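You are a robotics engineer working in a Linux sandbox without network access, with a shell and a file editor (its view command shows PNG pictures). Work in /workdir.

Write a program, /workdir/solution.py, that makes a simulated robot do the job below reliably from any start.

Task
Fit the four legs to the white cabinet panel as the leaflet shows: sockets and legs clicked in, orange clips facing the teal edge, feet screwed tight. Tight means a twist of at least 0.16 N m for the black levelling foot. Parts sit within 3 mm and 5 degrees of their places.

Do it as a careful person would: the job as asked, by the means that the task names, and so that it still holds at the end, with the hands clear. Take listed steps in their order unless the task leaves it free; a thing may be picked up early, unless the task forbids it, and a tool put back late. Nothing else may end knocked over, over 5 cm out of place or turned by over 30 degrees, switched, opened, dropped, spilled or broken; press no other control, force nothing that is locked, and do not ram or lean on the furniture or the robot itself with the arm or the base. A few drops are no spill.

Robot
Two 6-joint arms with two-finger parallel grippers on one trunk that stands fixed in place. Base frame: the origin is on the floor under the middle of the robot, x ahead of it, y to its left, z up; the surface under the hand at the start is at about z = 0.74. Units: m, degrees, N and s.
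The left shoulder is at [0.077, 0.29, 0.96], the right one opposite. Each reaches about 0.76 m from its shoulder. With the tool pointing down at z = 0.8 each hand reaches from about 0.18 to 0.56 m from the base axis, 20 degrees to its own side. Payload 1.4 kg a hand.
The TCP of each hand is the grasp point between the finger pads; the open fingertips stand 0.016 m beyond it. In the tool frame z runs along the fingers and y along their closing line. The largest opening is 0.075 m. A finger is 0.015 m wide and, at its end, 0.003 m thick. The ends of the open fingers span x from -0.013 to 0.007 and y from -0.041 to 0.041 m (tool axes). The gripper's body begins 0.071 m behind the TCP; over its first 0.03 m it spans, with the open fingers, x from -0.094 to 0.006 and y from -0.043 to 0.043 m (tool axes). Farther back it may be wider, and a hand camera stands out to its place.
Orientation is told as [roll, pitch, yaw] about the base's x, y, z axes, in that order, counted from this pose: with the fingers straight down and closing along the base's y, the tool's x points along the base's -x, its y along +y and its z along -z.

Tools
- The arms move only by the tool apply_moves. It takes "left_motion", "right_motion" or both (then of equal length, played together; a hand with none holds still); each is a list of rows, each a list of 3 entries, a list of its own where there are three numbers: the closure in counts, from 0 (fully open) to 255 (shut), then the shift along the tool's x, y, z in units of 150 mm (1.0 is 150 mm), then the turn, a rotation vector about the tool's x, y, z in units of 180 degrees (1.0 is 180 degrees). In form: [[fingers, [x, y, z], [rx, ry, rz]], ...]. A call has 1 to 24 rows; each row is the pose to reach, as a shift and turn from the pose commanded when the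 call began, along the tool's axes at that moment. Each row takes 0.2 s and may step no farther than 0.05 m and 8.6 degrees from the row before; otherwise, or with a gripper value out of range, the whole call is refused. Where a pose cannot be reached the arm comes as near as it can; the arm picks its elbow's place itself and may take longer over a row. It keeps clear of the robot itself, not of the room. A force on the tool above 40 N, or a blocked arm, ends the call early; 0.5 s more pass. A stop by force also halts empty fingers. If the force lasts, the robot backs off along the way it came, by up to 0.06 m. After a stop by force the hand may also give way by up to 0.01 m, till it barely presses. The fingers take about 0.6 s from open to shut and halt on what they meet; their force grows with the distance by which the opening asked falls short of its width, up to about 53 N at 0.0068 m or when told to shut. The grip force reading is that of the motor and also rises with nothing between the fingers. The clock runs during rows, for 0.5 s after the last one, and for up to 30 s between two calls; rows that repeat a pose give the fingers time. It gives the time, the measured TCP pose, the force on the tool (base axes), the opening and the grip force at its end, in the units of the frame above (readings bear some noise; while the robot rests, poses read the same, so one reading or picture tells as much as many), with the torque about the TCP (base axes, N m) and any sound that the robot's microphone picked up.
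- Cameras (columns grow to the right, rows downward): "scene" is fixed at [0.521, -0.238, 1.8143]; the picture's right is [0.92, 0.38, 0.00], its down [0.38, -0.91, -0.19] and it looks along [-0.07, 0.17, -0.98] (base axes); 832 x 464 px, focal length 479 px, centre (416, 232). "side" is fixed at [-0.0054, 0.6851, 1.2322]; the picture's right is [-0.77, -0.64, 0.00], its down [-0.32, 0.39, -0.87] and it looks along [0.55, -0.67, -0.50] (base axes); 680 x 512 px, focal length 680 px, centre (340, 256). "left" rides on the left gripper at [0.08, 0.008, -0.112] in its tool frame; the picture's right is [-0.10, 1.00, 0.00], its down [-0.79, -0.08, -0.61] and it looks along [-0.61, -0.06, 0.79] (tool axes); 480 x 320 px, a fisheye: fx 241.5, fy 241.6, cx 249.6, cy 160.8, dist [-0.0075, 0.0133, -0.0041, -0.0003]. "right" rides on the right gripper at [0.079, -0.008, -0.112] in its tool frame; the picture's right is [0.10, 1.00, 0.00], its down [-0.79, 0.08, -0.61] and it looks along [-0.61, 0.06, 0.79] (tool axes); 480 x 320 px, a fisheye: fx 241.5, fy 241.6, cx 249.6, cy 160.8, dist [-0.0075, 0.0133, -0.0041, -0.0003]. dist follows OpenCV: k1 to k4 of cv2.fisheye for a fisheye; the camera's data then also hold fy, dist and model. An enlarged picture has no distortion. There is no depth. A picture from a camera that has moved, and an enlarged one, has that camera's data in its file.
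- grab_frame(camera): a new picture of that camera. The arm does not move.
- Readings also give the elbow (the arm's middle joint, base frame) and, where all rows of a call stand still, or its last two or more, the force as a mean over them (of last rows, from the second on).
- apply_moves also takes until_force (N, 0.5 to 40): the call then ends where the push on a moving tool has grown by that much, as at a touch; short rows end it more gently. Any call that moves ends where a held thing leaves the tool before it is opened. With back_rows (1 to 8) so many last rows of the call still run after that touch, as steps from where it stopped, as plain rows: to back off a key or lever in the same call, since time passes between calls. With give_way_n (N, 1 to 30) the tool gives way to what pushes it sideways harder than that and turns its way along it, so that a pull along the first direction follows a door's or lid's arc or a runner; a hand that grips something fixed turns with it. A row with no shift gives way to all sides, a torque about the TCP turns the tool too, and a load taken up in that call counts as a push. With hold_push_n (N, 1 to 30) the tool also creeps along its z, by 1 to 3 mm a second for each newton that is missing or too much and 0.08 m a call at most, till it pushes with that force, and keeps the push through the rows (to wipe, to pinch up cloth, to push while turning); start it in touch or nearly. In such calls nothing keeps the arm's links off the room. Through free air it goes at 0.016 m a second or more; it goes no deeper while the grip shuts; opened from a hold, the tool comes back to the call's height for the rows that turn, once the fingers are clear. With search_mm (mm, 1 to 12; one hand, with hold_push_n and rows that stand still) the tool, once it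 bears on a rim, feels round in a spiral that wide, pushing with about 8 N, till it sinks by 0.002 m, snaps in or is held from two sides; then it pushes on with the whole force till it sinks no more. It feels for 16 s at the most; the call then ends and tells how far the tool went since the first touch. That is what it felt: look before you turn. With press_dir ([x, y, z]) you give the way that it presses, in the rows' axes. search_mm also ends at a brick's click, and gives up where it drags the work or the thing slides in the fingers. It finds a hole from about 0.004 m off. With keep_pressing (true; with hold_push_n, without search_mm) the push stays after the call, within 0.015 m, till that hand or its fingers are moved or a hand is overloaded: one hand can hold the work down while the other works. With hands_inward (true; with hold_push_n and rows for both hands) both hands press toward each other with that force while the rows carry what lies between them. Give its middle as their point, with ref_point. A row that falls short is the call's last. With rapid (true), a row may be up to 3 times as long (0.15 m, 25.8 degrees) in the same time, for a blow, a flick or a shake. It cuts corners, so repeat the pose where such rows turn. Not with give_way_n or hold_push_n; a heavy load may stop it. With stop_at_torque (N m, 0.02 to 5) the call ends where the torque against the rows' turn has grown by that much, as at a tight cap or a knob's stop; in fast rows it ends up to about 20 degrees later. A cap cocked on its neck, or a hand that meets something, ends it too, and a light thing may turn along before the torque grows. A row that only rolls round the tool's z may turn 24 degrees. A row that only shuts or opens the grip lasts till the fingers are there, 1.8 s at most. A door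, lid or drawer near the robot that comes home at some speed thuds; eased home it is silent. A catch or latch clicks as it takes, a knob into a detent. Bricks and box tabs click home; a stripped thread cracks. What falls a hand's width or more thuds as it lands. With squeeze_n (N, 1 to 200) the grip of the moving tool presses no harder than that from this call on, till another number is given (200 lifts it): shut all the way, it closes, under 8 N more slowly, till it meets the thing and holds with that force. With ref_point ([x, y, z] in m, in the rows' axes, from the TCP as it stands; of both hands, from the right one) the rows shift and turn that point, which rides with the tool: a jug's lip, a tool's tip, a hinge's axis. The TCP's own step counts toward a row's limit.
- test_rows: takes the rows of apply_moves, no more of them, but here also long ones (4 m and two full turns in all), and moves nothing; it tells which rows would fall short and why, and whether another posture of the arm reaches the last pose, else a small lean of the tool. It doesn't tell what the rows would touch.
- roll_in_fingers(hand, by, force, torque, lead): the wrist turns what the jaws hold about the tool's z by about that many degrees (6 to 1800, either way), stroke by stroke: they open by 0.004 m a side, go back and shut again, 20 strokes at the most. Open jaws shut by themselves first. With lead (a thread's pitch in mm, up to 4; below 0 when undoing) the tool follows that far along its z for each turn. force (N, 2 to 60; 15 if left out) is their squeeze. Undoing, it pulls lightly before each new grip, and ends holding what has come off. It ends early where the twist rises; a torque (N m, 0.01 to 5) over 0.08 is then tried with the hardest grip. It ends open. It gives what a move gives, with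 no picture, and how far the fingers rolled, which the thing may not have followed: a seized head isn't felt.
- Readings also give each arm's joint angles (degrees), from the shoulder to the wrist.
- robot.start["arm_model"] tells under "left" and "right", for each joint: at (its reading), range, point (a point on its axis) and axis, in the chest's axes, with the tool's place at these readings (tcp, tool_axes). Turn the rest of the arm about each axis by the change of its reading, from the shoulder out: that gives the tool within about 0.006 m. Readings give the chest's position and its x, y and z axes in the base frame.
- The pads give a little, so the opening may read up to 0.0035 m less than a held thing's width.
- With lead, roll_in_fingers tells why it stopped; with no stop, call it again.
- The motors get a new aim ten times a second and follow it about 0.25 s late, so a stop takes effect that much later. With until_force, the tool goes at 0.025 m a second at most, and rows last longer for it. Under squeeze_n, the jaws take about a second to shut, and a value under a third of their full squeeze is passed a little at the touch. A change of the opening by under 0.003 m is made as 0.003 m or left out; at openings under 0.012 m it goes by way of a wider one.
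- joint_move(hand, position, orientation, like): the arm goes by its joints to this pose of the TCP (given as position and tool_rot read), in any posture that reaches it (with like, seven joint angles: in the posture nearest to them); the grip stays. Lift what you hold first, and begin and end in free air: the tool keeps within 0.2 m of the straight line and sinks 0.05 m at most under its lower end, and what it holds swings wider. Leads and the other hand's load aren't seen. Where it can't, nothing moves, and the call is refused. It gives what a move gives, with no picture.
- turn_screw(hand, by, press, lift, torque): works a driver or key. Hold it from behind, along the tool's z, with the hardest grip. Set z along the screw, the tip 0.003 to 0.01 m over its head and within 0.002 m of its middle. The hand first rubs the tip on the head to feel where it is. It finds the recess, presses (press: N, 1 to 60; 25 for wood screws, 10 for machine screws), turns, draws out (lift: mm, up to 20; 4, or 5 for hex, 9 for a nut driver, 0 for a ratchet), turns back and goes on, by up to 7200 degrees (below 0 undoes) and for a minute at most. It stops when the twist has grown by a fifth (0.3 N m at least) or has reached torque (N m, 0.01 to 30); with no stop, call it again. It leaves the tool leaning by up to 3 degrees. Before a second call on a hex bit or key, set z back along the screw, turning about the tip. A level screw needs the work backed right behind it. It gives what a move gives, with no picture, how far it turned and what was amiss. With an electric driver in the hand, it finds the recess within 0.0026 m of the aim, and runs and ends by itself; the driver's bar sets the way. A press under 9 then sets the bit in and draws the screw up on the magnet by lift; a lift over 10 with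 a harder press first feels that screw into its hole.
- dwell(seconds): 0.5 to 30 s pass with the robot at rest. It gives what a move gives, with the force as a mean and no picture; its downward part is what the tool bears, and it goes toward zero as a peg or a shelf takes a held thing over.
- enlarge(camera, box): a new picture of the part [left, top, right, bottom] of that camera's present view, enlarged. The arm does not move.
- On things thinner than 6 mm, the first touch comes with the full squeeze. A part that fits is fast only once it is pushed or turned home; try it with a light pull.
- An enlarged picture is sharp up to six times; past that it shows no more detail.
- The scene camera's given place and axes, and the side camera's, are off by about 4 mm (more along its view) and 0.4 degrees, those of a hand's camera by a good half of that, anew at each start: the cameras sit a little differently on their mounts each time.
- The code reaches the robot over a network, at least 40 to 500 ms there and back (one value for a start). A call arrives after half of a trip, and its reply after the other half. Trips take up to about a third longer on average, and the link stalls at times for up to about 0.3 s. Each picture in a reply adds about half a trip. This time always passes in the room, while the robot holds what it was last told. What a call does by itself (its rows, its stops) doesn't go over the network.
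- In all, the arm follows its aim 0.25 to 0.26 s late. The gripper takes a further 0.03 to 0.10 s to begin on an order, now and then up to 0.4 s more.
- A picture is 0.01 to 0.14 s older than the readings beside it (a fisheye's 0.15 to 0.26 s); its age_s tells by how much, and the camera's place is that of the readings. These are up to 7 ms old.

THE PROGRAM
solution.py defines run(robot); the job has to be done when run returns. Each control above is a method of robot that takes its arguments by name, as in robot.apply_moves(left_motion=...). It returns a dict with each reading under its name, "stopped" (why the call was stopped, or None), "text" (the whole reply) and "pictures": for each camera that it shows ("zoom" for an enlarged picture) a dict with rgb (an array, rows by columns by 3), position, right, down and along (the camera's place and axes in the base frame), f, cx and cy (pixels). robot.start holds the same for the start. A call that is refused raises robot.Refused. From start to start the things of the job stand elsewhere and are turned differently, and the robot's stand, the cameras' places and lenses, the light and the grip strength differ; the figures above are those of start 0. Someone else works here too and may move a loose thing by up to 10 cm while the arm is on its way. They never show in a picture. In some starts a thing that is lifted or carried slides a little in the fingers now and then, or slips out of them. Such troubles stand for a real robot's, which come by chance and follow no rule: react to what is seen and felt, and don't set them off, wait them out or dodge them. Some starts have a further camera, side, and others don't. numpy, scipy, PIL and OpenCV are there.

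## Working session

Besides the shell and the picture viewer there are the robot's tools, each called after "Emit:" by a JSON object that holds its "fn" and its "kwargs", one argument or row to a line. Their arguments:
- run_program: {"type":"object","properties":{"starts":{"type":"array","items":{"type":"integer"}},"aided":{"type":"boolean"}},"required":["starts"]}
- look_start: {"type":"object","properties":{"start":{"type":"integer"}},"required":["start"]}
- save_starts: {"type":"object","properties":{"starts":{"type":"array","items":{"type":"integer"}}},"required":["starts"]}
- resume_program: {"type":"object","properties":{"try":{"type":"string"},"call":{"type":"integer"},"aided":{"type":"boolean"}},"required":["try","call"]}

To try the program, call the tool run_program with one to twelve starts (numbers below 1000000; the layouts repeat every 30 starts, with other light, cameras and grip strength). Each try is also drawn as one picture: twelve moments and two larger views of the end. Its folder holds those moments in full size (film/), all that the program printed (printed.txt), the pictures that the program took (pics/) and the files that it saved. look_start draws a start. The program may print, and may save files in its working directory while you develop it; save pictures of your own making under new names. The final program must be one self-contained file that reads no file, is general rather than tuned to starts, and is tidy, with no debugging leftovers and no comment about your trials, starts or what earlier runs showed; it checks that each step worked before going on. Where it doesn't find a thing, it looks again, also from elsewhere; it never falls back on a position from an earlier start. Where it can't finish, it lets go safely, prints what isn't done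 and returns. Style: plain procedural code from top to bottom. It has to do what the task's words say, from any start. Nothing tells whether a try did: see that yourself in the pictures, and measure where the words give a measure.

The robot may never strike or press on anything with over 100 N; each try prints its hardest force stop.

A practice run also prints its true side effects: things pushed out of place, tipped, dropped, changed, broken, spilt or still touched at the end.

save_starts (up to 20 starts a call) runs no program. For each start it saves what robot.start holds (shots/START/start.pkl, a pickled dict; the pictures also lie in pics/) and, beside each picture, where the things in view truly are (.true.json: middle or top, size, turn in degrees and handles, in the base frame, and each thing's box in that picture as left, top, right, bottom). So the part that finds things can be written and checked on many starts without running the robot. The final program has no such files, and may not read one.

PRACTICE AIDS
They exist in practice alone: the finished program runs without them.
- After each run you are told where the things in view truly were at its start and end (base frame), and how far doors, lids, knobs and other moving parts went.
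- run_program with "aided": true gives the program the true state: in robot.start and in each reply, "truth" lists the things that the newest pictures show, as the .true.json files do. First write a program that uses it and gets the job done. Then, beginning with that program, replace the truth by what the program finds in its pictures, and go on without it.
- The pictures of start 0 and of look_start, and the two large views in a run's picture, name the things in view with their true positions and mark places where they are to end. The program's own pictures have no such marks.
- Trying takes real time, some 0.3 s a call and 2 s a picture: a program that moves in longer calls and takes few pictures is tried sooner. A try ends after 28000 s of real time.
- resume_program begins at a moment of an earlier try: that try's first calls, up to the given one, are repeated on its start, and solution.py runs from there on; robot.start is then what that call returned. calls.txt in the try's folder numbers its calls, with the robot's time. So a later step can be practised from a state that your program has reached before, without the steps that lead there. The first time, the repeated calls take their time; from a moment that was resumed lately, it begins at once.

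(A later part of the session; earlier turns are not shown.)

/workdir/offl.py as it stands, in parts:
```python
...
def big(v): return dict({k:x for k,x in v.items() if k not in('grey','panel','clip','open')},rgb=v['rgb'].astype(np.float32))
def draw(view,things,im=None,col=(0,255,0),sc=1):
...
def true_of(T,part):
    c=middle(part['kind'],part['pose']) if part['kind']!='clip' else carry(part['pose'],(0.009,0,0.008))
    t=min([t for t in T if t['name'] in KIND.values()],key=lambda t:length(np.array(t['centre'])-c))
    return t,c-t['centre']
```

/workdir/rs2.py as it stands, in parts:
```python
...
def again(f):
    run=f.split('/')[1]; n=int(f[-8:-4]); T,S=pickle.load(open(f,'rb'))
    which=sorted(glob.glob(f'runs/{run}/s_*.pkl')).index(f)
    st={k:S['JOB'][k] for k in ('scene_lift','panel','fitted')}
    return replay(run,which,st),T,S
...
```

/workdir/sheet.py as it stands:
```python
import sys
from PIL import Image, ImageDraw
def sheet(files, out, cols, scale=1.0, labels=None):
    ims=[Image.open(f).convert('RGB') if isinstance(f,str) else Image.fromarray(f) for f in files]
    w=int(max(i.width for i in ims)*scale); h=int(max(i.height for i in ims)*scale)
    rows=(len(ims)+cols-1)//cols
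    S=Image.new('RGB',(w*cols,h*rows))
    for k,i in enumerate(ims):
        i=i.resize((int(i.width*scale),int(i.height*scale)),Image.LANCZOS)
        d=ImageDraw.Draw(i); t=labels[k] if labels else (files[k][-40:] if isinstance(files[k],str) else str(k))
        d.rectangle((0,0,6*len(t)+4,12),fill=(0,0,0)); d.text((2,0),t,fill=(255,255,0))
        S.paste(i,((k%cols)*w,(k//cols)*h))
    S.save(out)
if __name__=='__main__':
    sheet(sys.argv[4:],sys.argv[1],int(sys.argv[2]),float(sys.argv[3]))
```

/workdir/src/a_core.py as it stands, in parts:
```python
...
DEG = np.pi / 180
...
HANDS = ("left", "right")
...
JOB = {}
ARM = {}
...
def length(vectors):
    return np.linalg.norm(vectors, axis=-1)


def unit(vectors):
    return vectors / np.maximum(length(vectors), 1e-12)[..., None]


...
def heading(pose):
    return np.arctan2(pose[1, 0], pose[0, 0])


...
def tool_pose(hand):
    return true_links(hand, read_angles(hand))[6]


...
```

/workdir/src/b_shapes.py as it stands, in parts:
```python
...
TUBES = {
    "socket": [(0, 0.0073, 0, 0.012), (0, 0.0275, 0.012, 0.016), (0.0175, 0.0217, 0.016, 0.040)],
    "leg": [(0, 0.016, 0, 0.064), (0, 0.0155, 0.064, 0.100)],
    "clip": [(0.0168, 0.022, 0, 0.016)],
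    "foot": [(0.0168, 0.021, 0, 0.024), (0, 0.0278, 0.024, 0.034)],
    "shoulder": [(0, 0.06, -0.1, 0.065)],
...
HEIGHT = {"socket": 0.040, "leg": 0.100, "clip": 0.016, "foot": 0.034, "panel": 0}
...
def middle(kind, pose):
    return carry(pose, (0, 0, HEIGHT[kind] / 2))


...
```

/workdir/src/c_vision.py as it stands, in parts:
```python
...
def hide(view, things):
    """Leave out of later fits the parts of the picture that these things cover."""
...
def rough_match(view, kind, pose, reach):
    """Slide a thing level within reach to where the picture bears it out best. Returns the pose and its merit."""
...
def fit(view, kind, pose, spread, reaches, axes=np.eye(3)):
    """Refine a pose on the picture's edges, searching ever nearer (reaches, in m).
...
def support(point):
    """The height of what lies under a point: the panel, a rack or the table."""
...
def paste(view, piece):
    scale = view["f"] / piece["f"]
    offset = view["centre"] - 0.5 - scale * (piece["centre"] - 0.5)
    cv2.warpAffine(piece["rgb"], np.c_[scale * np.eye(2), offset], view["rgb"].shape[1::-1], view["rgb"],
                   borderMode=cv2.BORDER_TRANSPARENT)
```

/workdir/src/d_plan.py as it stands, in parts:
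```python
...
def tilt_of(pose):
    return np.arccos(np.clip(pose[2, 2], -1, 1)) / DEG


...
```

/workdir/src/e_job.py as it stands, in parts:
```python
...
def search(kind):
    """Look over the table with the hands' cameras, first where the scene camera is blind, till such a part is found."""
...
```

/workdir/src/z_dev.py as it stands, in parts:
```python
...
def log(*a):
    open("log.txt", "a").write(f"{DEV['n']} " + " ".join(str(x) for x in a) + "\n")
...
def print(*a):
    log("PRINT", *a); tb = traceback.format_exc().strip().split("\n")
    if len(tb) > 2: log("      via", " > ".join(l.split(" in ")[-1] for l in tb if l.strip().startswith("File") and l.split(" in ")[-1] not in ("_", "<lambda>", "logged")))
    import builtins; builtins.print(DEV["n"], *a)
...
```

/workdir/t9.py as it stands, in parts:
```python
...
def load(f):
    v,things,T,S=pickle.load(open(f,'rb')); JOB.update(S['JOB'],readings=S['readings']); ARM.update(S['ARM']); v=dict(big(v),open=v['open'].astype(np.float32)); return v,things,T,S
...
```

View /workdir/v/a.jpg

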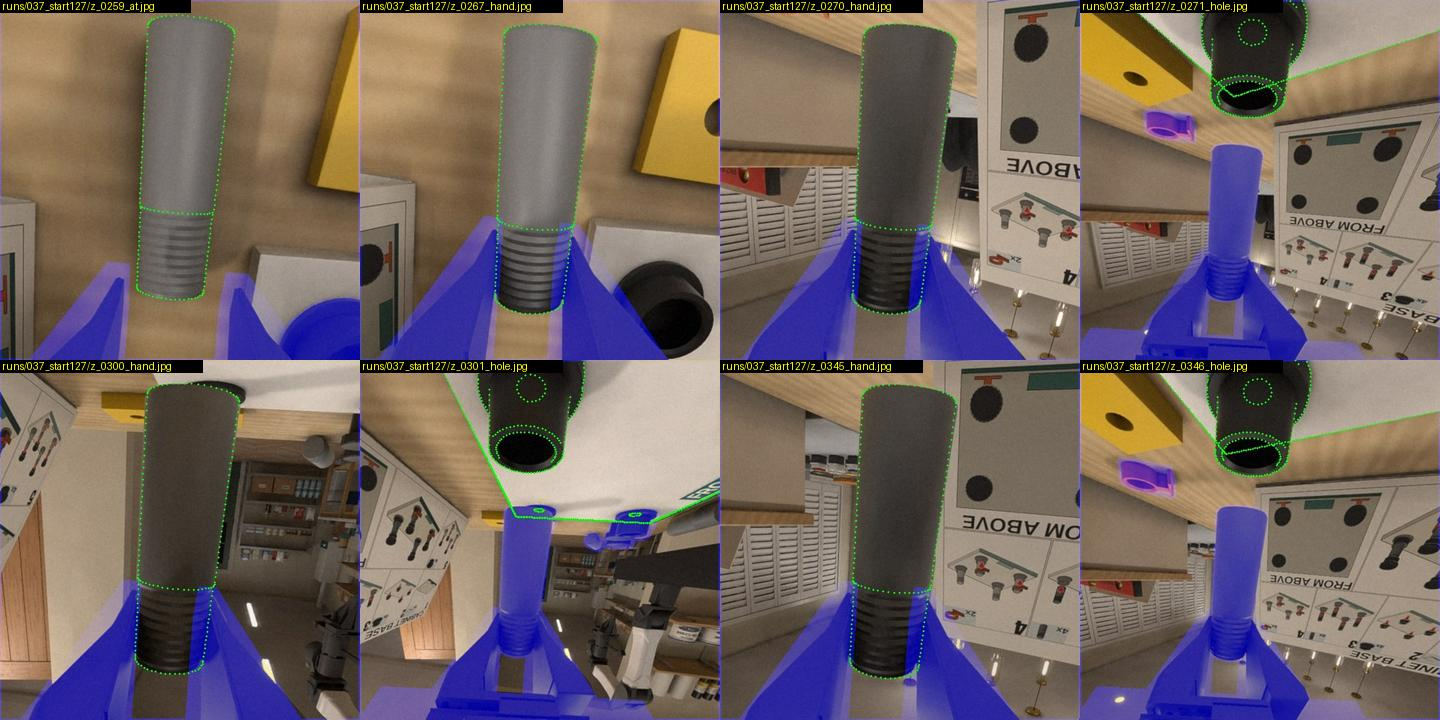

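```bash
cd /workdir && cat > t31.py <<'E'
import re,glob,sys,collections
rows=[]
for f in sorted(sum([glob.glob(f'runs/{b}_*/log.txt') for b in sys.argv[1:]],[])):
    kind=None; last=None; n=0; hole=None
    for l in open(f):
        if 'STEP' in l:
            m=re.search(r"\('(\w+)'",l); kind=m and m.group(1); n=0
        if 'in_hand' in l: last=re.search(r'err\[(.*)\] tilt (\S+)',l); n=0
        if 'at_hole' in l: hole=l
        if ' enters' in l:
            n+=1
            if 'True' in l or n in (5,): rows.append((kind,int(l.split()[-1]),n,'True' in l,last and last.group(2),last and re.sub(' +',' ',last.group(1)),f.split('/')[1],l.split()[0]))
for k in ('socket','leg','clip','foot'):
    R=[r for r in rows if r[0]==k]; print(k,len(R),sorted(collections.Counter(r[2] for r in R if r[3]).items()))
for r in sorted(r for r in rows if r[0]=='leg' and r[2]>1): print(r)
print([ (r[1],r[4]) for r in sorted(rows) if r[0]=='leg' and r[2]==1])
E
python t31.py 033 034 037
```

```text
socket 90 [(1, 74), (2, 6), (3, 1), (4, 4), (5, 1)]
leg 84 [(1, 65), (3, 4), (4, 4)]
clip 28 [(1, 26), (2, 1), (3, 1)]
foot 54 [(1, 50), (2, 1), (3, 1), (5, 2)]
('leg', 39, 5, False, '1/6', '-2.2 -1.3 3.6', '037_start125', '544')
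('leg', 42, 4, True, '2/2', '-0.8 2.1 2.1', '033_start69', '275')
('leg', 53, 5, False, '9/1', '-9.9 -0.1 0.6', '033_start62', '379')
('leg', 54, 5, False, '9/0', '-1.2 -9.6 0.1', '033_start62', '694')
('leg', 55, 5, False, '3/8', '-9.1 2.2 0.3', '033_start62', '429')
('leg', 57, 5, False, '3/11', '-11. 2.7 1.1', '033_start62', '509')
('leg', 66, 3, True, '1/2', '-1.1 -0.1 -0.4', '034_start91', '214')
('leg', 72, 4, True, '1/2', '1.6 0.2 2. ', '034_start97', '253')
('leg', 73, 3, True, '1/3', ' 1.5 0.6 -0.8', '034_start60', '425')
('leg', 73, 5, False, '1/3', ' 0.3 2.4 -1.2', '034_start60', '405')
('leg', 74, 3, True, '1/2', ' 0.7 -1.6 -0.2', '034_start60', '246')
('leg', 74, 3, True, '1/2', '-1.3 1.6 -1.3', '037_start85', '374')
('leg', 74, 5, False, '0/3', '-2.9 -1.1 -1.2', '037_start125', '349')
('leg', 74, 5, False, '0/3', '1.9 0.1 1. ', '037_start127', '296')
('leg', 74, 5, False, '0/4', '2.5 1.5 0.2', '037_start127', '370')
('leg', 74, 5, False, '1/4', '2.2 0.9 0.7', '037_start127', '326')
('leg', 75, 4, True, '1/3', ' 0.6 0.4 -1.9', '034_start60', '300')
('leg', 75, 4, True, '1/3', '-0.2 0.4 -1.1', '037_start74', '263')
('leg', 75, 5, False, '0/3', '-3.3 -1.2 -0.7', '037_start125', '317')
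[(36, '1/2'), (37, '0/1'), (37, '0/1'), (37, '0/2'), (37, '0/2'), (37, '1/0'), (37, '1/1'), (37, '1/1'), (37, '1/1'), (38, '1/0'), (38, '1/1'), (38, '2/3'), (39, '0/7'), (39, '1/1'), (39, '2/3'), (40, '1/1'), (45, '1/1'), (46, '1/0'), (46, '1/1'), (46, '1/1'), (46, '1/1'), (46, '1/1'), (46, '1/1'), (46, '1/1'), (47, '1/1'), (47, '1/1'), (48, '1/1'), (49, '4/179'), (53, '1/1'), (53, '1/1'), (54, '1/0'), (54, '1/0'), (54, '1/0'), (54, '1/1'), (55, '0/1'), (58, '0/2'), (61, '0/1'), (61, '1/1'), (61, '1/1'), (61, '1/1'), (61, '1/1'), (64, '1/2'), (66, '0/1'), (66, '1/1'), (66, '1/1'), (67, '1/1'), (67, '1/1'), (67, '1/2'), (67, '2/1'), (68, '1/1'), (68, '1/1'), (68, '2/4'), (69, '2/2'), (73, '2/0'), (74, '2/5'), (75, '1/2'), (75, '1/2'), (75, '1/4'), (76, '1/1'), (76, '1/2'), (76, '2/2'), (76, '2/2'), (83, '1/3'), (85, '0/0'), (85, '2/1')]
```

```bash
cd /workdir && cat > t32.py <<'E'
exec(open('/workdir/t9.py').read().split("if __name__")[0])
np.set_printoptions(precision=2)
D=[]
for f in sorted(glob.glob('runs/03[347]_*/z_*_at.pkl')):
    v,things,T,S=pickle.load(open(f,'rb'))
    m=things[0]
    if m['kind']=='leg' and m['share']>0.75 and m['outline']>100:
        t,e=true_of(T,m)
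        if t.get('tilt')==90: D.append((f,big(v)|{'open':v['open'].astype(np.float32)},m,S))
print(len(D))
import itertools
for r1,r2 in ((16,15.5),(16,16),(15.8,15.5),(16,15.75),(16,15.2),(16.3,15.5)):
    TUBES['leg']=[(0,r1/1000,0,0.064),(0,r2/1000+1e-6*(r1==r2),0.064,0.1)]
    out=[]
    for f,v,m,S in D[::2]:
        JOB.update(S['JOB'])
        r=fit(v,'leg',m['pose'],(0.005,0.005,0.005,0.1,0.1,0.2),(0.002,0.001,0.001,0.001))
        c=middle('leg',r['pose']); ray=unit(c-v['pose'][:3,3])
        out.append((tilt_of(r['pose'])-90,(c[2]-support(c)[0]-0.016)*1000,r['share'],ray@r['pose'][:3,2]))
    out=np.array(out); print(r1,r2,'tilt',np.median(out[:,0]).round(2),out[:,0].std().round(2),'z',np.median(out[:,1]).round(2),out[:,1].std().round(2),'share',out[:,2].mean().round(3),
      'away',np.median(out[out[:,3]>0],0)[:2],(out[:,3]>0).sum(),'toward',np.median(out[out[:,3]<0],0)[:2])
E
python t32.py; python - <<'E'
import pickle,numpy as np
from PIL import Image
v=pickle.load(open('/workdir/runs/037_start127/z_0259_at.pkl','rb'))[0]
a=Image.fromarray(v['rgb']).crop((160,230,310,420)).resize((750,950),Image.BICUBIC)
v=pickle.load(open('/workdir/runs/037_start98/z_0481_at.pkl','rb'))[0]
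b=Image.fromarray(v['rgb']).crop((120,40,340,320)).resize((746,950),Image.BICUBIC)
W=Image.new('RGB',(1500,950)); W.paste(a,(0,0)); W.paste(b,(750,0)); W.point(lambda x:min(255,x*1.7)).save('/workdir/v/a.jpg')
E
```

```text
113
16 15.5 tilt -0.72 1.31 z -0.96 1.87 share 0.856 away [-0.73 -1.48] 18 toward [-0.72 -0.23]
16 16 tilt 0.0 1.36 z -1.6 1.9 share 0.853 away [-0.31 -1.71] 22 toward [ 0.39 -1.58]
15.8 15.5 tilt -0.34 1.16 z 0.06 1.84 share 0.869 away [-0.32 -0.5 ] 21 toward [-0.73  0.83]
16 15.75 tilt -0.49 1.29 z -1.15 1.89 share 0.861 away [-0.55 -1.51] 19 toward [-0.45 -0.47]
16 15.2 tilt -0.66 1.42 z -0.4 1.73 share 0.829 away [-0.96 -1.25] 17 toward [-0.59 -0.07]
16.3 15.5 tilt -0.37 1.91 z -2.0 1.85 share 0.8 away [-1.3  -2.82] 16 toward [-0.11 -1.59]
```

View /workdir/v/a.jpg

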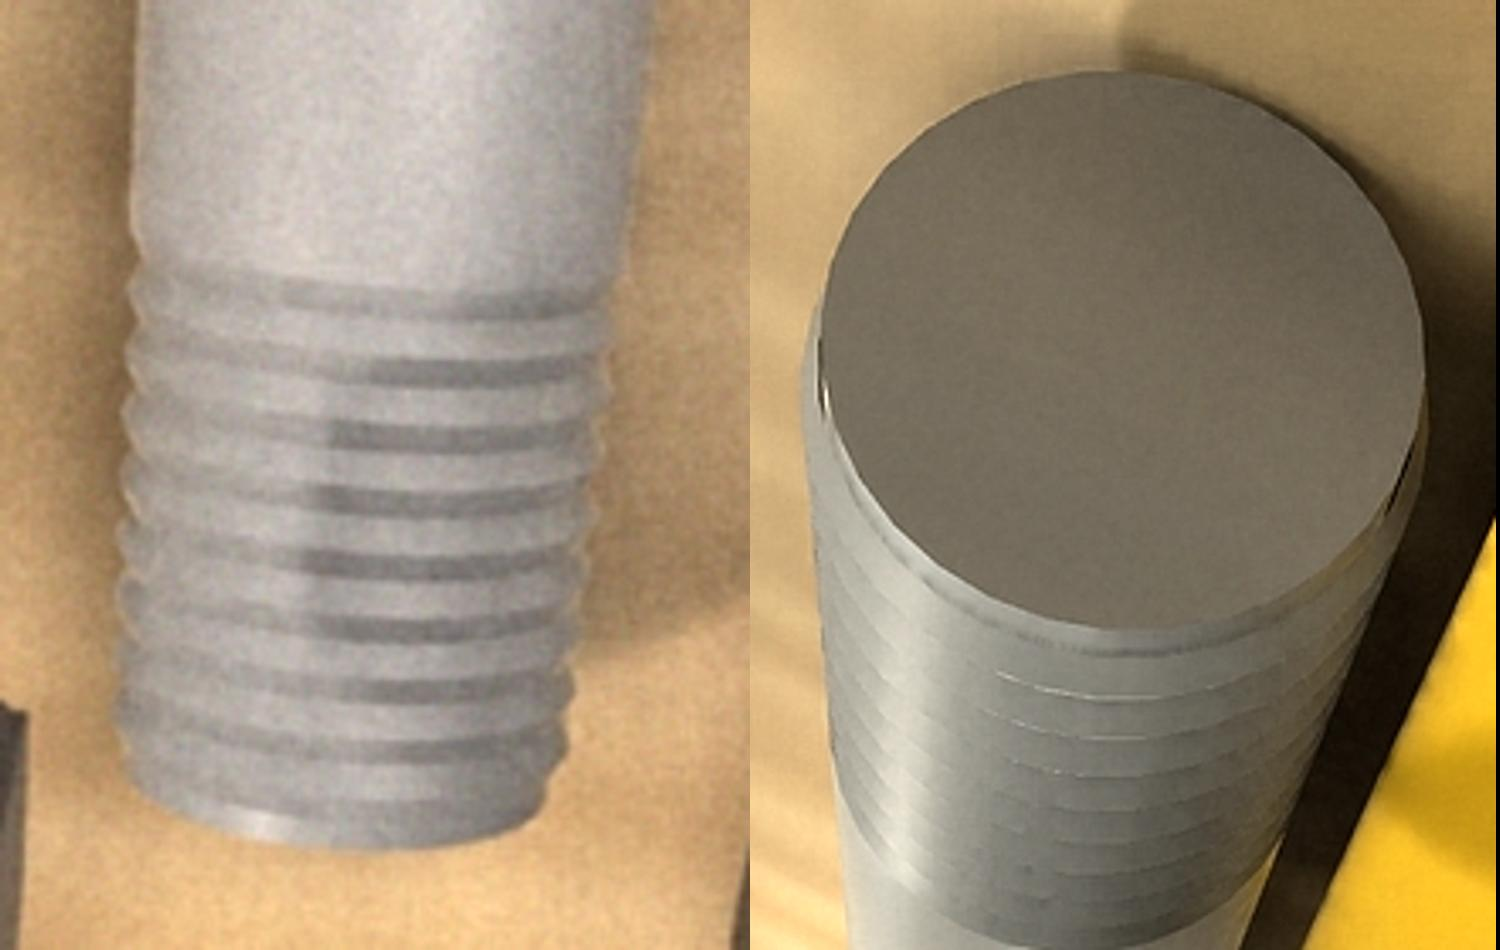

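```bash
cd /workdir && cat > t33.py <<'E'
exec(open('/workdir/t9.py').read().split("if __name__")[0])
np.set_printoptions(precision=2)
D=[]
for f in sorted(glob.glob('runs/03[347]_*/z_*_hand.pkl')):
    v,things,T,S=pickle.load(open(f,'rb'))
    m=things[0]
    if m['kind']=='leg' and m['share']>0.7 and m['outline']>40:
        t,e=true_of(T,m); JOB.update(S['JOB'],readings=S['readings']); ARM.update(S['ARM'])
        hand=[h for h in HANDS if ARM[h]['held']][0]; tool=tool_pose(hand); a=tool[:3,:3].T@m['pose'][:3,2]
        if 50<t.get('tilt',0)<130 and abs(tool[2,1])<0.5: D.append((f,v,m,t['tilt'],tool,np.arctan2(a[0],-a[2])/DEG))
print(len(D)); JOB['table']=(0,0,0)
ang=np.array([d[-1] for d in D]); print(np.sort(ang).round())
bins=[(-180,-62),(-62,0),(0,62),(62,180)]
for r1,r2,r3,z3 in eval(sys.argv[1]):
    TUBES['leg']=[(0,r1/1000,0,0.064),(0,r2/1000,0.064,z3/1000)]+[(0,r3/1000,z3/1000,0.1)]*(z3<100)
    out=[]
    for f,v,m,tt,tool,a in D:
        v=big(v)|{'open':v['open'].astype(np.float32)}
        r=fit(v,'leg',m['pose'],(0.004, 0.001, 0.004, 0.02, 0.08,0.02),(0.002,0.001,0.001,0.001),tool[:3,:3])
        out.append((tilt_of(r['pose'])-tt,r['share']))
    out=np.array(out); print((r1,r2,r3,z3),'share',out[:,1].mean().round(3),*[f"| {np.median(out[(ang>a)&(ang<=b),0]):.1f} sd {out[(ang>a)&(ang<=b),0].std():.1f}" for a,b in bins])
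E
python t33.py '[(16,15.5,0,100),(15.85,15.5,0,100),(15.85,15.2,0,100),(16,15.6,14.8,97),(15.85,15.6,14.8,97),(15.85,15.6,14.5,97),(15.7,15.5,14.8,97)]'
```

```text
90
[-135. -135. -134. -120. -119. -119. -106. -106. -105.  -92.  -89.  -86.  -84.  -82.  -77.  -76.  -76.  -76.  -75.  -75.  -75.  -75.  -75.  -75.
  -75.  -75.  -74.  -74.  -74.  -73.  -67.  -67.  -66.  -66.  -66.  -66.  -65.  -59.   47.   48.   49.   53.   53.   53.   53.   54.   55.   59.
   60.   61.   61.   61.   61.   61.   61.   62.   66.   66.   67.   67.   68.   68.   68.   68.   68.   69.   69.   74.   74.   75.   75.   75.
   75.   75.   75.   76.   76.   76.   84.   85.   89.   89.   90.   91.   91.   91.  104.  105.  106.  107.]
(16, 15.5, 0, 100) share 0.94 | 0.0 sd 0.7 | -0.5 sd 0.0 | 0.3 sd 1.2 | -0.3 sd 1.2
(15.85, 15.5, 0, 100) share 0.938 | 0.8 sd 0.7 | -0.7 sd 0.0 | 0.4 sd 1.2 | -0.4 sd 1.2
(15.85, 15.2, 0, 100) share 0.937 | 0.5 sd 0.7 | -0.9 sd 0.0 | 0.3 sd 1.1 | -0.2 sd 1.2
(16, 15.6, 14.8, 97) share 0.95 | -0.6 sd 0.7 | -0.7 sd 0.0 | -0.2 sd 1.3 | -0.6 sd 1.1
(15.85, 15.6, 14.8, 97) share 0.948 | 0.2 sd 0.6 | -0.8 sd 0.0 | -0.2 sd 1.3 | -0.7 sd 1.1
(15.85, 15.6, 14.5, 97) share 0.949 | -0.1 sd 0.6 | -0.9 sd 0.0 | -0.1 sd 1.4 | -0.7 sd 1.0
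(15.7, 15.5, 14.8, 97) share 0.945 | 0.8 sd 0.8 | -0.9 sd 0.0 | -0.0 sd 1.3 | -0.8 sd 1.1
```

```bash
cd /workdir && cat > t34.py <<'E'
exec(open('/workdir/t9.py').read().split("if __name__")[0])
np.set_printoptions(precision=1)
D=[]
for f in sorted(glob.glob('runs/03[347]_*/z_*_hand.pkl')):
    v,things,T,S=pickle.load(open(f,'rb'))
    m=things[0]
    if m['kind']=='leg' and m['share']>0.7 and m['outline']>40:
        t,e=true_of(T,m); JOB.update(S['JOB'],readings=S['readings']); ARM.update(S['ARM'])
        hand=[h for h in HANDS if ARM[h]['held']][0]; tool=tool_pose(hand); a=tool[:3,:3].T@m['pose'][:3,2]; ang=np.arctan2(a[0],-a[2])/DEG
        if not -100<ang<-60: continue
        v=big(v)|{'open':v['open'].astype(np.float32)}; s=''
        for r1,r2,r3,z3 in [(16,15.5,0,100),(15.85,15.6,14.5,97)]:
            TUBES['leg']=[(0,r1/1000,0,0.064),(0,r2/1000,0.064,z3/1000)]+[(0,r3/1000,z3/1000,0.1)]*(z3<100)
            r=fit(v,'leg',m['pose'],(0.004, 0.001, 0.004, 0.02, 0.1,0.02),(0.002,0.001,0.001,0.001),tool[:3,:3]); a=tool[:3,:3].T@r['pose'][:3,2]
            s+=f" | {tilt_of(r['pose']):.1f} ang {np.arctan2(a[0],-a[2])/DEG:.1f} side {np.arcsin(a[1])/DEG:.1f}"
        print(f[5:-9],f"true {t.get('tilt')} was {tilt_of(m['pose']):.1f}",s)
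E
python t34.py | tail -48
```

```text
034_start60/z_0227 true 90 was 88.8  | 90.0 ang -76.3 side 0.8 | 89.9 ang -76.2 side 0.8
034_start60/z_0230 true 2 was 1.0  | 1.3 ang -75.8 side 0.9 | 1.4 ang -75.8 side 0.9
034_start60/z_0278 true 90 was 88.2  | 90.2 ang -77.0 side -0.7 | 90.0 ang -76.9 side -0.7
034_start60/z_0280 true 3 was 1.0  | 2.7 ang -77.0 side -0.7 | 2.8 ang -77.2 side -0.6
034_start60/z_0375 true 90 was 88.5  | 89.8 ang -75.6 side -0.7 | 89.7 ang -75.4 side -0.7
034_start60/z_0378 true 3 was 0.8  | 2.3 ang -75.6 side -0.6 | 2.4 ang -75.6 side -0.6
034_start60/z_0408 true 3 was 0.9  | 2.7 ang -75.6 side -0.1 | 2.9 ang -75.8 side -0.1
034_start68/z_0204 true 90 was 88.4  | 90.0 ang -77.0 side -0.5 | 89.9 ang -77.0 side -0.5
034_start68/z_0207 true 2 was 1.1  | 2.6 ang -77.3 side -0.6 | 2.7 ang -77.5 side -0.5
034_start68/z_0321 true 92 was 89.2  | 92.3 ang -92.6 side -0.4 | 91.7 ang -92.0 side -0.4
034_start91/z_0196 true 90 was 88.2  | 89.6 ang -67.0 side 0.6 | 89.3 ang -66.7 side 0.6
034_start91/z_0199 true 2 was 1.3  | 1.5 ang -66.5 side 0.4 | 1.2 ang -66.2 side 0.5
034_start95/z_0229 true 90 was 89.6  | 90.2 ang -76.3 side -1.8 | 89.9 ang -76.0 side -1.7
034_start95/z_0232 true 2 was 1.6  | 1.6 ang -76.1 side -1.6 | 1.2 ang -75.6 side -1.6
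034_start95/z_0299 true 90 was 85.9  | 90.0 ang -77.0 side -0.1 | 89.9 ang -76.9 side -0.1
034_start95/z_0302 true 5 was 1.6  | 4.5 ang -77.2 side -0.2 | 4.2 ang -76.9 side -0.1
034_start95/z_0430 true 90 was 86.7  | 90.4 ang -85.7 side -1.2 | 89.8 ang -85.1 side -1.2
034_start95/z_0433 true 3 was 0.9  | 3.5 ang -85.2 side -0.9 | 3.2 ang -84.9 side -0.9
034_start97/z_0228 true 90 was 88.9  | 90.0 ang -75.0 side -0.5 | 90.0 ang -75.0 side -0.5
034_start97/z_0231 true 2 was 0.9  | 1.5 ang -74.6 side -0.3 | 1.8 ang -74.9 side -0.3
034_start97/z_0290 true 90 was 88.3  | 89.6 ang -76.1 side 1.3 | 89.6 ang -76.1 side 1.2
034_start97/z_0293 true 2 was 0.5  | 2.3 ang -76.7 side 1.0 | 2.3 ang -76.7 side 1.1
037_start125/z_0220 true 90 was 89.9  | 89.7 ang -67.2 side -0.4 | 89.5 ang -67.0 side -0.4
037_start125/z_0223 true 1 was 0.6  | 0.6 ang -66.5 side -0.4 | 0.8 ang -66.3 side -0.4
037_start125/z_0282 true 90 was 87.8  | 89.9 ang -77.3 side -0.6 | 89.8 ang -77.2 side -0.6
037_start125/z_0284 true 3 was 0.2  | 2.2 ang -77.0 side -0.7 | 2.1 ang -76.8 side -0.7
037_start125/z_0320 true 3 was 0.1  | 3.0 ang -77.4 side -0.2 | 3.1 ang -77.5 side -0.2
037_start125/z_0372 true 4 was 1.2  | 4.1 ang -77.6 side -0.1 | 3.7 ang -77.2 side -0.1
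037_start127/z_0267 true 90 was 87.0  | 89.3 ang -76.7 side 1.1 | 89.5 ang -76.9 side 1.1
037_start127/z_0270 true 3 was 0.1  | 3.0 ang -76.8 side 0.7 | 3.3 ang -77.1 side 0.7
037_start127/z_0300 true 4 was 0.5  | 2.8 ang -76.2 side 0.6 | 2.9 ang -76.2 side 0.5
037_start127/z_0345 true 4 was 0.4  | 3.8 ang -77.2 side 0.3 | 4.1 ang -77.6 side 0.3
037_start127/z_0402 true 94 was 91.6  | 93.9 ang -77.9 side 0.0 | 93.9 ang -77.9 side -0.0
037_start127/z_0468 true 90 was 89.1  | 88.7 ang -65.8 side -0.6 | 88.9 ang -66.0 side -0.6
037_start127/z_0470 true 1 was 0.7  | 1.8 ang -67.6 side -0.2 | 1.8 ang -67.6 side -0.3
037_start74/z_0197 true 90 was 90.1  | 90.2 ang -75.5 side -0.4 | 89.6 ang -75.0 side -0.6
037_start74/z_0200 true 0 was 1.9  | 0.4 ang -74.5 side -0.5 | 0.2 ang -74.9 side -0.5
037_start74/z_0240 true 90 was 88.7  | 90.1 ang -76.0 side 0.5 | 90.1 ang -76.1 side 0.5
037_start74/z_0243 true 3 was 0.6  | 2.8 ang -76.9 side 0.5 | 2.7 ang -76.8 side 0.5
037_start77/z_0286 true 90 was 89.5  | 89.2 ang -65.7 side 0.4 | 88.7 ang -65.3 side 0.3
037_start77/z_0289 true 1 was 0.8  | 0.8 ang -66.4 side 0.0 | 0.4 ang -66.0 side 0.0
037_start77/z_0352 true 90 was 86.6  | 90.2 ang -69.6 side -0.5 | 90.0 ang -69.3 side -0.5
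037_start77/z_0355 true 4 was 2.4  | 4.7 ang -69.9 side -0.8 | 5.0 ang -70.2 side -0.8
037_start85/z_0356 true 90 was 88.6  | 90.1 ang -76.3 side 0.3 | 90.0 ang -76.2 side 0.3
037_start85/z_0359 true 2 was 0.7  | 1.5 ang -75.8 side 0.4 | 1.6 ang -75.9 side 0.4
037_start85/z_0411 true 90 was 91.3  | 91.1 ang -91.6 side 0.4 | 90.8 ang -91.3 side 0.5
037_start98/z_0326 true 90 was 89.5  | 89.2 ang -64.6 side -0.9 | 88.7 ang -64.1 side -0.8
037_start98/z_0329 true 2 was 0.5  | 0.4 ang -63.8 side -0.9 | 0.3 ang -63.6 side -0.8
```

```bash
cd /workdir && cat > t35.py <<'E'
exec(open('/workdir/t9.py').read().split("if __name__")[0])
np.set_printoptions(precision=2)
import collections
R=collections.defaultdict(list)
for what in ('hand','at'):
  for f in sorted(glob.glob(f'runs/03[47]_*/z_*_{what}.pkl')):
    v,things,T,S=pickle.load(open(f,'rb'))
    m=things[0]; kind=m['kind']
    if m['share']>0.55 and m['outline']>25:
        t,e=true_of(T,m); JOB.update(S['JOB'],readings=S['readings']); ARM.update(S['ARM'])
        if abs(tilt_of(m['pose'])-t['tilt'])>30 or length(e-S['off'])>0.012: continue
        v=big(v)|{'open':v['open'].astype(np.float32)}
        if what=='hand':
            hand=[h for h in HANDS if ARM[h]['held']][0]; axes=tool_pose(hand)[:3,:3]
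            sp=[(0.004, 0.001, 0.004, 0.02, 0.1, 0.1 if kind=='clip' else 0.02),(0.006, 0.002, 0.006, 0.05, 0.2, 0.2 if kind=='clip' else 0.05)]
        else: axes=np.eye(3); sp=[(0.005,0.005,0.003,0.1,0.1,0.2),(0.005,0.005,0.005,0.2,0.2,0.2)]
        rs=[m]+[fit(v,kind,m['pose'],s,(0.002,0.001,0.001),axes) for s in sp]
        R[what,kind].append([[tilt_of(r['pose'])-t['tilt'],length(true_of(T,r)[1]-S['off'])*1000,r['share']] for r in rs])
for k,a in R.items():
    a=np.array(a); print(k,len(a),'tilt rms',np.sqrt((a[...,0]**2).mean(0)),'p95',np.percentile(np.abs(a[...,0]),95,axis=0),'pos',np.sqrt((a[...,1]**2).mean(0)),'share',a[...,2].mean(0))
E
python t35.py
```

```text
('hand', 'socket') 109 tilt rms [0.78 0.71 0.75] p95 [1.56 1.54 1.65] pos [2.66 2.68 2.69] share [0.98 0.97 0.97]
('hand', 'leg') 127 tilt rms [1.92 1.51 1.58] p95 [3.67 3.1  3.51] pos [3.39 3.54 3.6 ] share [0.97 0.95 0.94]
('hand', 'clip') 44 tilt rms [0.63 0.6  0.61] p95 [1.1  1.16 1.16] pos [2.65 2.63 2.62] share [0.98 0.96 0.96]
('hand', 'foot') 70 tilt rms [1.47 1.57 1.83] p95 [2.57 2.62 2.66] pos [3.39 3.45 3.49] share [0.97 0.96 0.96]
('at', 'socket') 65 tilt rms [1.13 1.44 1.46] p95 [2.4  3.   3.04] pos [3.08 3.23 3.24] share [0.94 0.94 0.94]
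('at', 'leg') 102 tilt rms [1.39 1.59 1.6 ] p95 [2.74 2.94 2.99] pos [3.51 3.87 3.9 ] share [0.86 0.85 0.85]
('at', 'clip') 32 tilt rms [0.89 0.93 0.95] p95 [1.37 1.4  1.4 ] pos [3.52 3.55 3.55] share [0.93 0.93 0.93]
('at', 'foot') 41 tilt rms [1.53 1.69 1.71] p95 [2.17 2.34 2.32] pos [3.26 3.27 3.27] share [0.97 0.96 0.96]
```

```bash
cd /workdir && cat rs2.py ed.py; ls shots | wc -l; ls shots | head -50 | tr '\n' ' '; df -h /workdir | tail -1; du -sh runs
```

```text
# replay surveys of runs against the truth:  rs2.py 'glob of s_*.pkl' [show]
import offl
from PIL import Image
from offl import *
from rs import replay
import os
np.set_printoptions(precision=3)
def again(f):
    run=f.split('/')[1]; n=int(f[-8:-4]); T,S=pickle.load(open(f,'rb'))
    which=sorted(glob.glob(f'runs/{run}/s_*.pkl')).index(f)
    st={k:S['JOB'][k] for k in ('scene_lift','panel','fitted')}
    return replay(run,which,st),T,S
if __name__=='__main__':
  old=offl.match; log=[]
  def m(*a):
    r=old(*a); log.append(r); return r
  offl.match=m; tot=0; bad=0; fills=[]
  for f in sorted(sum([glob.glob(g) for g in sys.argv[1].split(',')],[])):
    log.clear()
    try: v,T,S=again(f)
    except Exception as e: print(f,repr(e)); continue
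    tot+=1
    loose=[t for t in T if t['name'] in KIND.values() and min(length((np.array(t['centre'])-middle(p['kind'],p['pose'])+S['off'])[:2])+(KIND[p['kind']]!=t['name']) for p in JOB['fitted']+[{'kind':'leg','pose':np.eye(4)}])>0.02]
    msg=''
    for p in JOB['loose']:
        t,e=true_of(T,p); e=e-S['off']
        if t['name']!=KIND[p['kind']] or length(e)>0.012: msg+=f" FALSE {p['kind']}{middle(p['kind'],p['pose'])} sh {p['share']:.2f} fill {p.get('fill',0):.2f}"
        else:
            fills.append((round(p.get('fill',0),2),p['kind'],round(p['share'],2)))
            if t in loose: loose.remove(t)
            if abs(tilt_of(p['pose'])-t.get('tilt',0))>14: msg+=f" TILT {p['kind']} {tilt_of(p['pose']):.0f}/{t.get('tilt')}"
            if p['kind']=='leg':
                hide(v,[]); a,b=ridges(v,p['pose']),ridges(v,end_for_end(p['pose']))
                if a<3*b+0.05: msg+=f' ridges {a:.2f} {b:.2f}'
    for t in loose: msg+=f" MISSED {t['name']} {t['centre']} {t.get('tilt')}"
    if msg: print(f[5:],msg,flush=True); bad+=1
    if len(sys.argv)>2:
        for r in log: print('  ',r['kind'],middle(r['kind'],r['pose']),round(tilt_of(r['pose'])),round(r['share'],2),round(r['outline']),round(r['merit']),round(r.get('fill',0),2), any(r is p for p in JOB['loose']))
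        print(JOB['table']); Image.fromarray(draw(v,JOB['loose'])).save('v/a.png')
  print(bad,'of',tot); print(sorted(fills)[:25])
import re
def sub(path, old, new, count=1):
    path='/workdir/src/'+path; s=open(path).read()
    assert s.count(old)>=1, (path, old[:60]); assert count!=1 or s.count(old)==1, ('many',old[:60])
    open(path,'w').write(s.replace(old,new))
def func(path, name, new):
    path='/workdir/src/'+path; s=open(path).read()
    m=re.search(r'^def '+name+r'\(.*?(?=\n\n\n|\n?\Z)', s, re.S|re.M); assert m, name
    s=s[:m.start()]+new.strip('\n')+s[m.end():] if new.strip() else s[:m.start()]+s[m.end()+3:]
    open(path,'w').write(s)
30
0 1 10 11 12 13 14 15 16 17 18 19 2 20 21 22 23 24 25 26 27 28 29 3 4 5 6 7 8 9 /dev/vda        252G  5.9G   76G   8% /
4.3G	runs
```

```bash
cd /workdir && cat rs.py && cat > t36.py <<'E'
import offl
from offl import *
from rs2 import again
from PIL import Image
np.set_printoptions(precision=1)
HEIGHT['beam']=0
ims=[]
for run in sorted(glob.glob('runs/03[347]_*')):
    f=sorted(glob.glob(run+'/s_*.pkl'))[0]
    old=offl.parts_in; offl.parts_in=lambda v,k:[]
    v,T,S=again(f); v['plain']=False; hide(v,[])
    pose=rough_match(v,'beam',np.eye(4),0.024)[0]
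    r=fit(v,'beam',pose,(0.02,0.02,0.0001,0.0001,0.0001,0.01),(0.008,0.005,0.003,0.002))
    print(run[5:],'off',S['off'][:2]*1000,'rough',pose[:2,3]*1000,'fit',r['pose'][:2,3]*1000,round(heading(r['pose'])/DEG,1),round(r['share'],2),r['outline'],'eye',v['pose'][:3,3]*100,flush=True)
    im=draw(v,[{'kind':'beam','pose':r['pose']}]); ims.append(cv2.resize(im,(960,int(960*im.shape[0]/im.shape[1])),interpolation=cv2.INTER_AREA))
sheet(ims[-6:],'v/a.jpg',2)
E
python t36.py
```

```text
# replay a survey from a run's pics folder
from offl import *
import offl, json, os
from PIL import Image
def pic(f):
    d=json.load(open(f[:-4]+'.json')); d['rgb']=np.array(Image.open(f).convert('RGB')); return d
def replay(run, which=0, state=None):
    fs=sorted(glob.glob(f'runs/{run}/pics/*.png'),key=lambda f:int(os.path.basename(f).split('_')[0])); sc=[k for k,f in enumerate(fs) if f.endswith('_scene.png') and not os.path.basename(f).startswith('000')]
    k=sc[which]; whole=pic(fs[k]); tiles=[]
    for f in fs[k+1:]:
        p=pic(f)
        if not f.endswith('zoom.png') or length(np.array(p['position'])-whole['position'])>1e-3: break
        tiles.append(p)
    JOB.update(scene_lift=0.0,panel={"kind":"panel","pose":np.eye(4)},fixtures=[],loose=[],fitted=[],misses=[],chance=np.random.default_rng(0),setbacks=0)
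    if state: JOB.update(state)
    offl.park=lambda h:None
    offl.scene_view=lambda box=None: view_of(whole, shift(z=JOB["scene_lift"]) @ camera_pose(whole))
    keep={}
    def sharp(w):
        zoom=tiles[0]['f']/w['f']
        v={"rgb": cv2.resize(w["rgb"], None, fx=zoom, fy=zoom), "pose": w["pose"], "f": w["f"] * zoom, "centre": w["centre"] * zoom, "hidden": []}
        for t in tiles: paste(v,view_of(t,w['pose']))
        keep['v']=v; return v
    offl.sharp_scene=sharp
    offl.survey(); return keep['v']
if __name__=='__main__':
    old=offl.match; log=[]
    def m(*a):
        r=old(*a); log.append(r); return r
    offl.match=m
    for run in sys.argv[1:]:
        log.clear(); t0=time.time(); v=replay(run)
        print(run,''.join(sorted(p['kind'][0] for p in JOB['loose'])),np.array(JOB['table']), ' '.join(f"{p['kind'][0]}{p['share']:.2f}" for p in JOB['loose'] if p['share']<0.8))
        L=pickle.load(open('v/layouts.pkl','rb'))[int(run.split('start')[1])%30]['loose']
        for p in JOB['loose']:
            c=middle(p['kind'],p['pose']); t=min(L,key=lambda t:length(middle(t['kind'],t['pose'])-c)); d=length(middle(t['kind'],t['pose'])-c)
            ang=np.arccos(np.clip(p['pose'][:3,2]@t['pose'][:3,2],-1,1))/DEG if p['kind']!='clip' else abs(wrap(heading(p['pose'])-heading(t['pose'])))/DEG
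            if d>0.014 or t['kind']!=p['kind'] or abs(tilt_of(p['pose'])-tilt_of(t['pose']))>15 or ang>15 and p['kind'] in('clip',): print('    BAD',p['kind'],c,round(tilt_of(p['pose'])),round(p['share'],2),round(p['merit']),'vs',t['kind'],round(d,3),round(tilt_of(t['pose'])),round(ang))
        if len(sys.argv)==2:
            for r in log: print('  ',r['kind'],middle(r['kind'],r['pose']),round(tilt_of(r['pose'])),round(r['share'],2),round(r['outline']),round(r['merit']), any(r is p for p in JOB['loose']))
            print(JOB['table']); Image.fromarray(draw(v,JOB['loose'])).save('v/a.png')Traceback (most recent call last):
  File "/workdir/t36.py", line 14, in <module>
    print(run[5:],'off',S['off'][:2]*1000,'rough',pose[:2,3]*1000,'fit',r['pose'][:2,3]*1000,round(heading(r['pose'])/DEG,1),round(r['share'],2),r['outline'],'eye',v['pose'][:3,3]*100,flush=True)
                        ~~~~~~~~^^^^
TypeError: 'int' object is not subscriptable
```

```bash
cd /workdir && sed -i "s/S\['off'\]\[:2\]\*1000/(S['off']+np.zeros(3))[:2]*1000/; s/f=sorted(glob.glob(run+'\/s_\*.pkl'))\[0\]/f=sorted(glob.glob(run+'\/s_*.pkl'))[1]/" t36.py && python t36.py
```

```text
033_start61 off [5.2 8. ] rough [12. 18.] fit [ 5.2 11.3] -0.1 0.57 1040 eye [ 69.5   3.4 216.3]
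033_start62 off [-0.1  0.9] rough [2. 6.] fit [-0.8  1.4] 0.1 0.54 1174 eye [ 50.2  30.9 178.4]
033_start63 off [2.1 0.9] rough [12. -6.] fit [ 7.3 -4.8] 0.5 0.65 788 eye [ 70.6  11.9 177.9]
033_start64 off [-7.  2.] rough [-16.   6.] fit [-9.1  7.2] 0.1 0.7 414 eye [ 13.5  21.7 178.3]
033_start65 off [ 4.7 -5.1] rough [ 10. -12.] fit [  4.1 -13.9] 0.0 0.44 1174 eye [ 48.7 -14.5 188.1]
033_start66 off [ -1.3 -12.6] rough [ -6. -18.] fit [ -3. -12.] 0.0 0.65 750 eye [ 22.3  17.4 180.4]
033_start67 off [-6.9 11.5] rough [-8. 20.] fit [-6.9 12.2] 0.0 0.59 1033 eye [ 68.8 -13.5 216.7]
033_start69 off [4.3 0.4] rough [ 6. 10.] fit [5.  5.1] 0.8 0.42 793 eye [ 25.6  34.2 186.2]
034_start60 off [8.  3.2] rough [24. 12.] fit [26.4 11.7] 0.1 0.43 942 eye [ 73.3  22.6 176.9]
034_start68 off [-4.4 -2.1] rough [-10.   0.] fit [-6.5  1.4] -0.2 0.69 668 eye [ 11.6   3.5 219.9]
034_start91 off [2.4 2.4] rough [ 0. 18.] fit [ 0.1 11.1] -0.1 0.64 749 eye [ 19.3  21.9 185. ]
034_start95 off [ 4.7 -4.8] rough [  0. -22.] fit [  1.3 -17.1] 0.5 0.54 961 eye [ 20.5 -38.6 215.8]
034_start96 off [-3.6 -3. ] rough [-6.  0.] fit [-4.5 -0.9] 0.0 0.63 935 eye [ 50.7  34.9 215.2]
034_start97 off [ 6.4 -2.4] rough [12. -6.] fit [ 6.2 -1.8] -0.2 0.62 1008 eye [ 59.9 -28.2 215.6]
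037_start125 off [-0.8  9.2] rough [8. 8.] fit [4.3 6. ] 0.2 0.42 1051 eye [ 27.8 -11.2 187.6]
037_start127 off [-15.8   5.4] rough [-20.   6.] fit [-15.6   3.2] 0.1 0.62 1011 eye [ 72.5 -36.4 210.5]
037_start74 off [ 4.8 -7.4] rough [ 10. -14.] fit [ 4.6 -7.8] 0.1 0.59 972 eye [ 70.9   0.  221.8]
037_start77 off [-8.9  7.8] rough [-14.  10.] fit [-9.5  4.2] 0.1 0.54 1005 eye [ 37.9 -16.1 182.1]
037_start81 off [-0.8 -1.7] rough [ 0. -6.] fit [-1.4 -4.4] -0.1 0.58 1013 eye [ 46.1  10.4 189.9]
037_start85 off [-5.5  0.1] rough [-2. 16.] fit [-1.5  7.8] -0.4 0.58 1033 eye [ 71.5  22.9 178.8]
037_start86 off [-1.5 -6.3] rough [-4. -6.] fit [-2.8 -2.1] 0.0 0.67 749 eye [ 31.3  21.3 184.3]
037_start98 off [ 5.5 -0.5] rough [10.  6.] fit [11.1  5.6] -0.8 0.29 896 eye [ 34.8   9.6 182.3]
```

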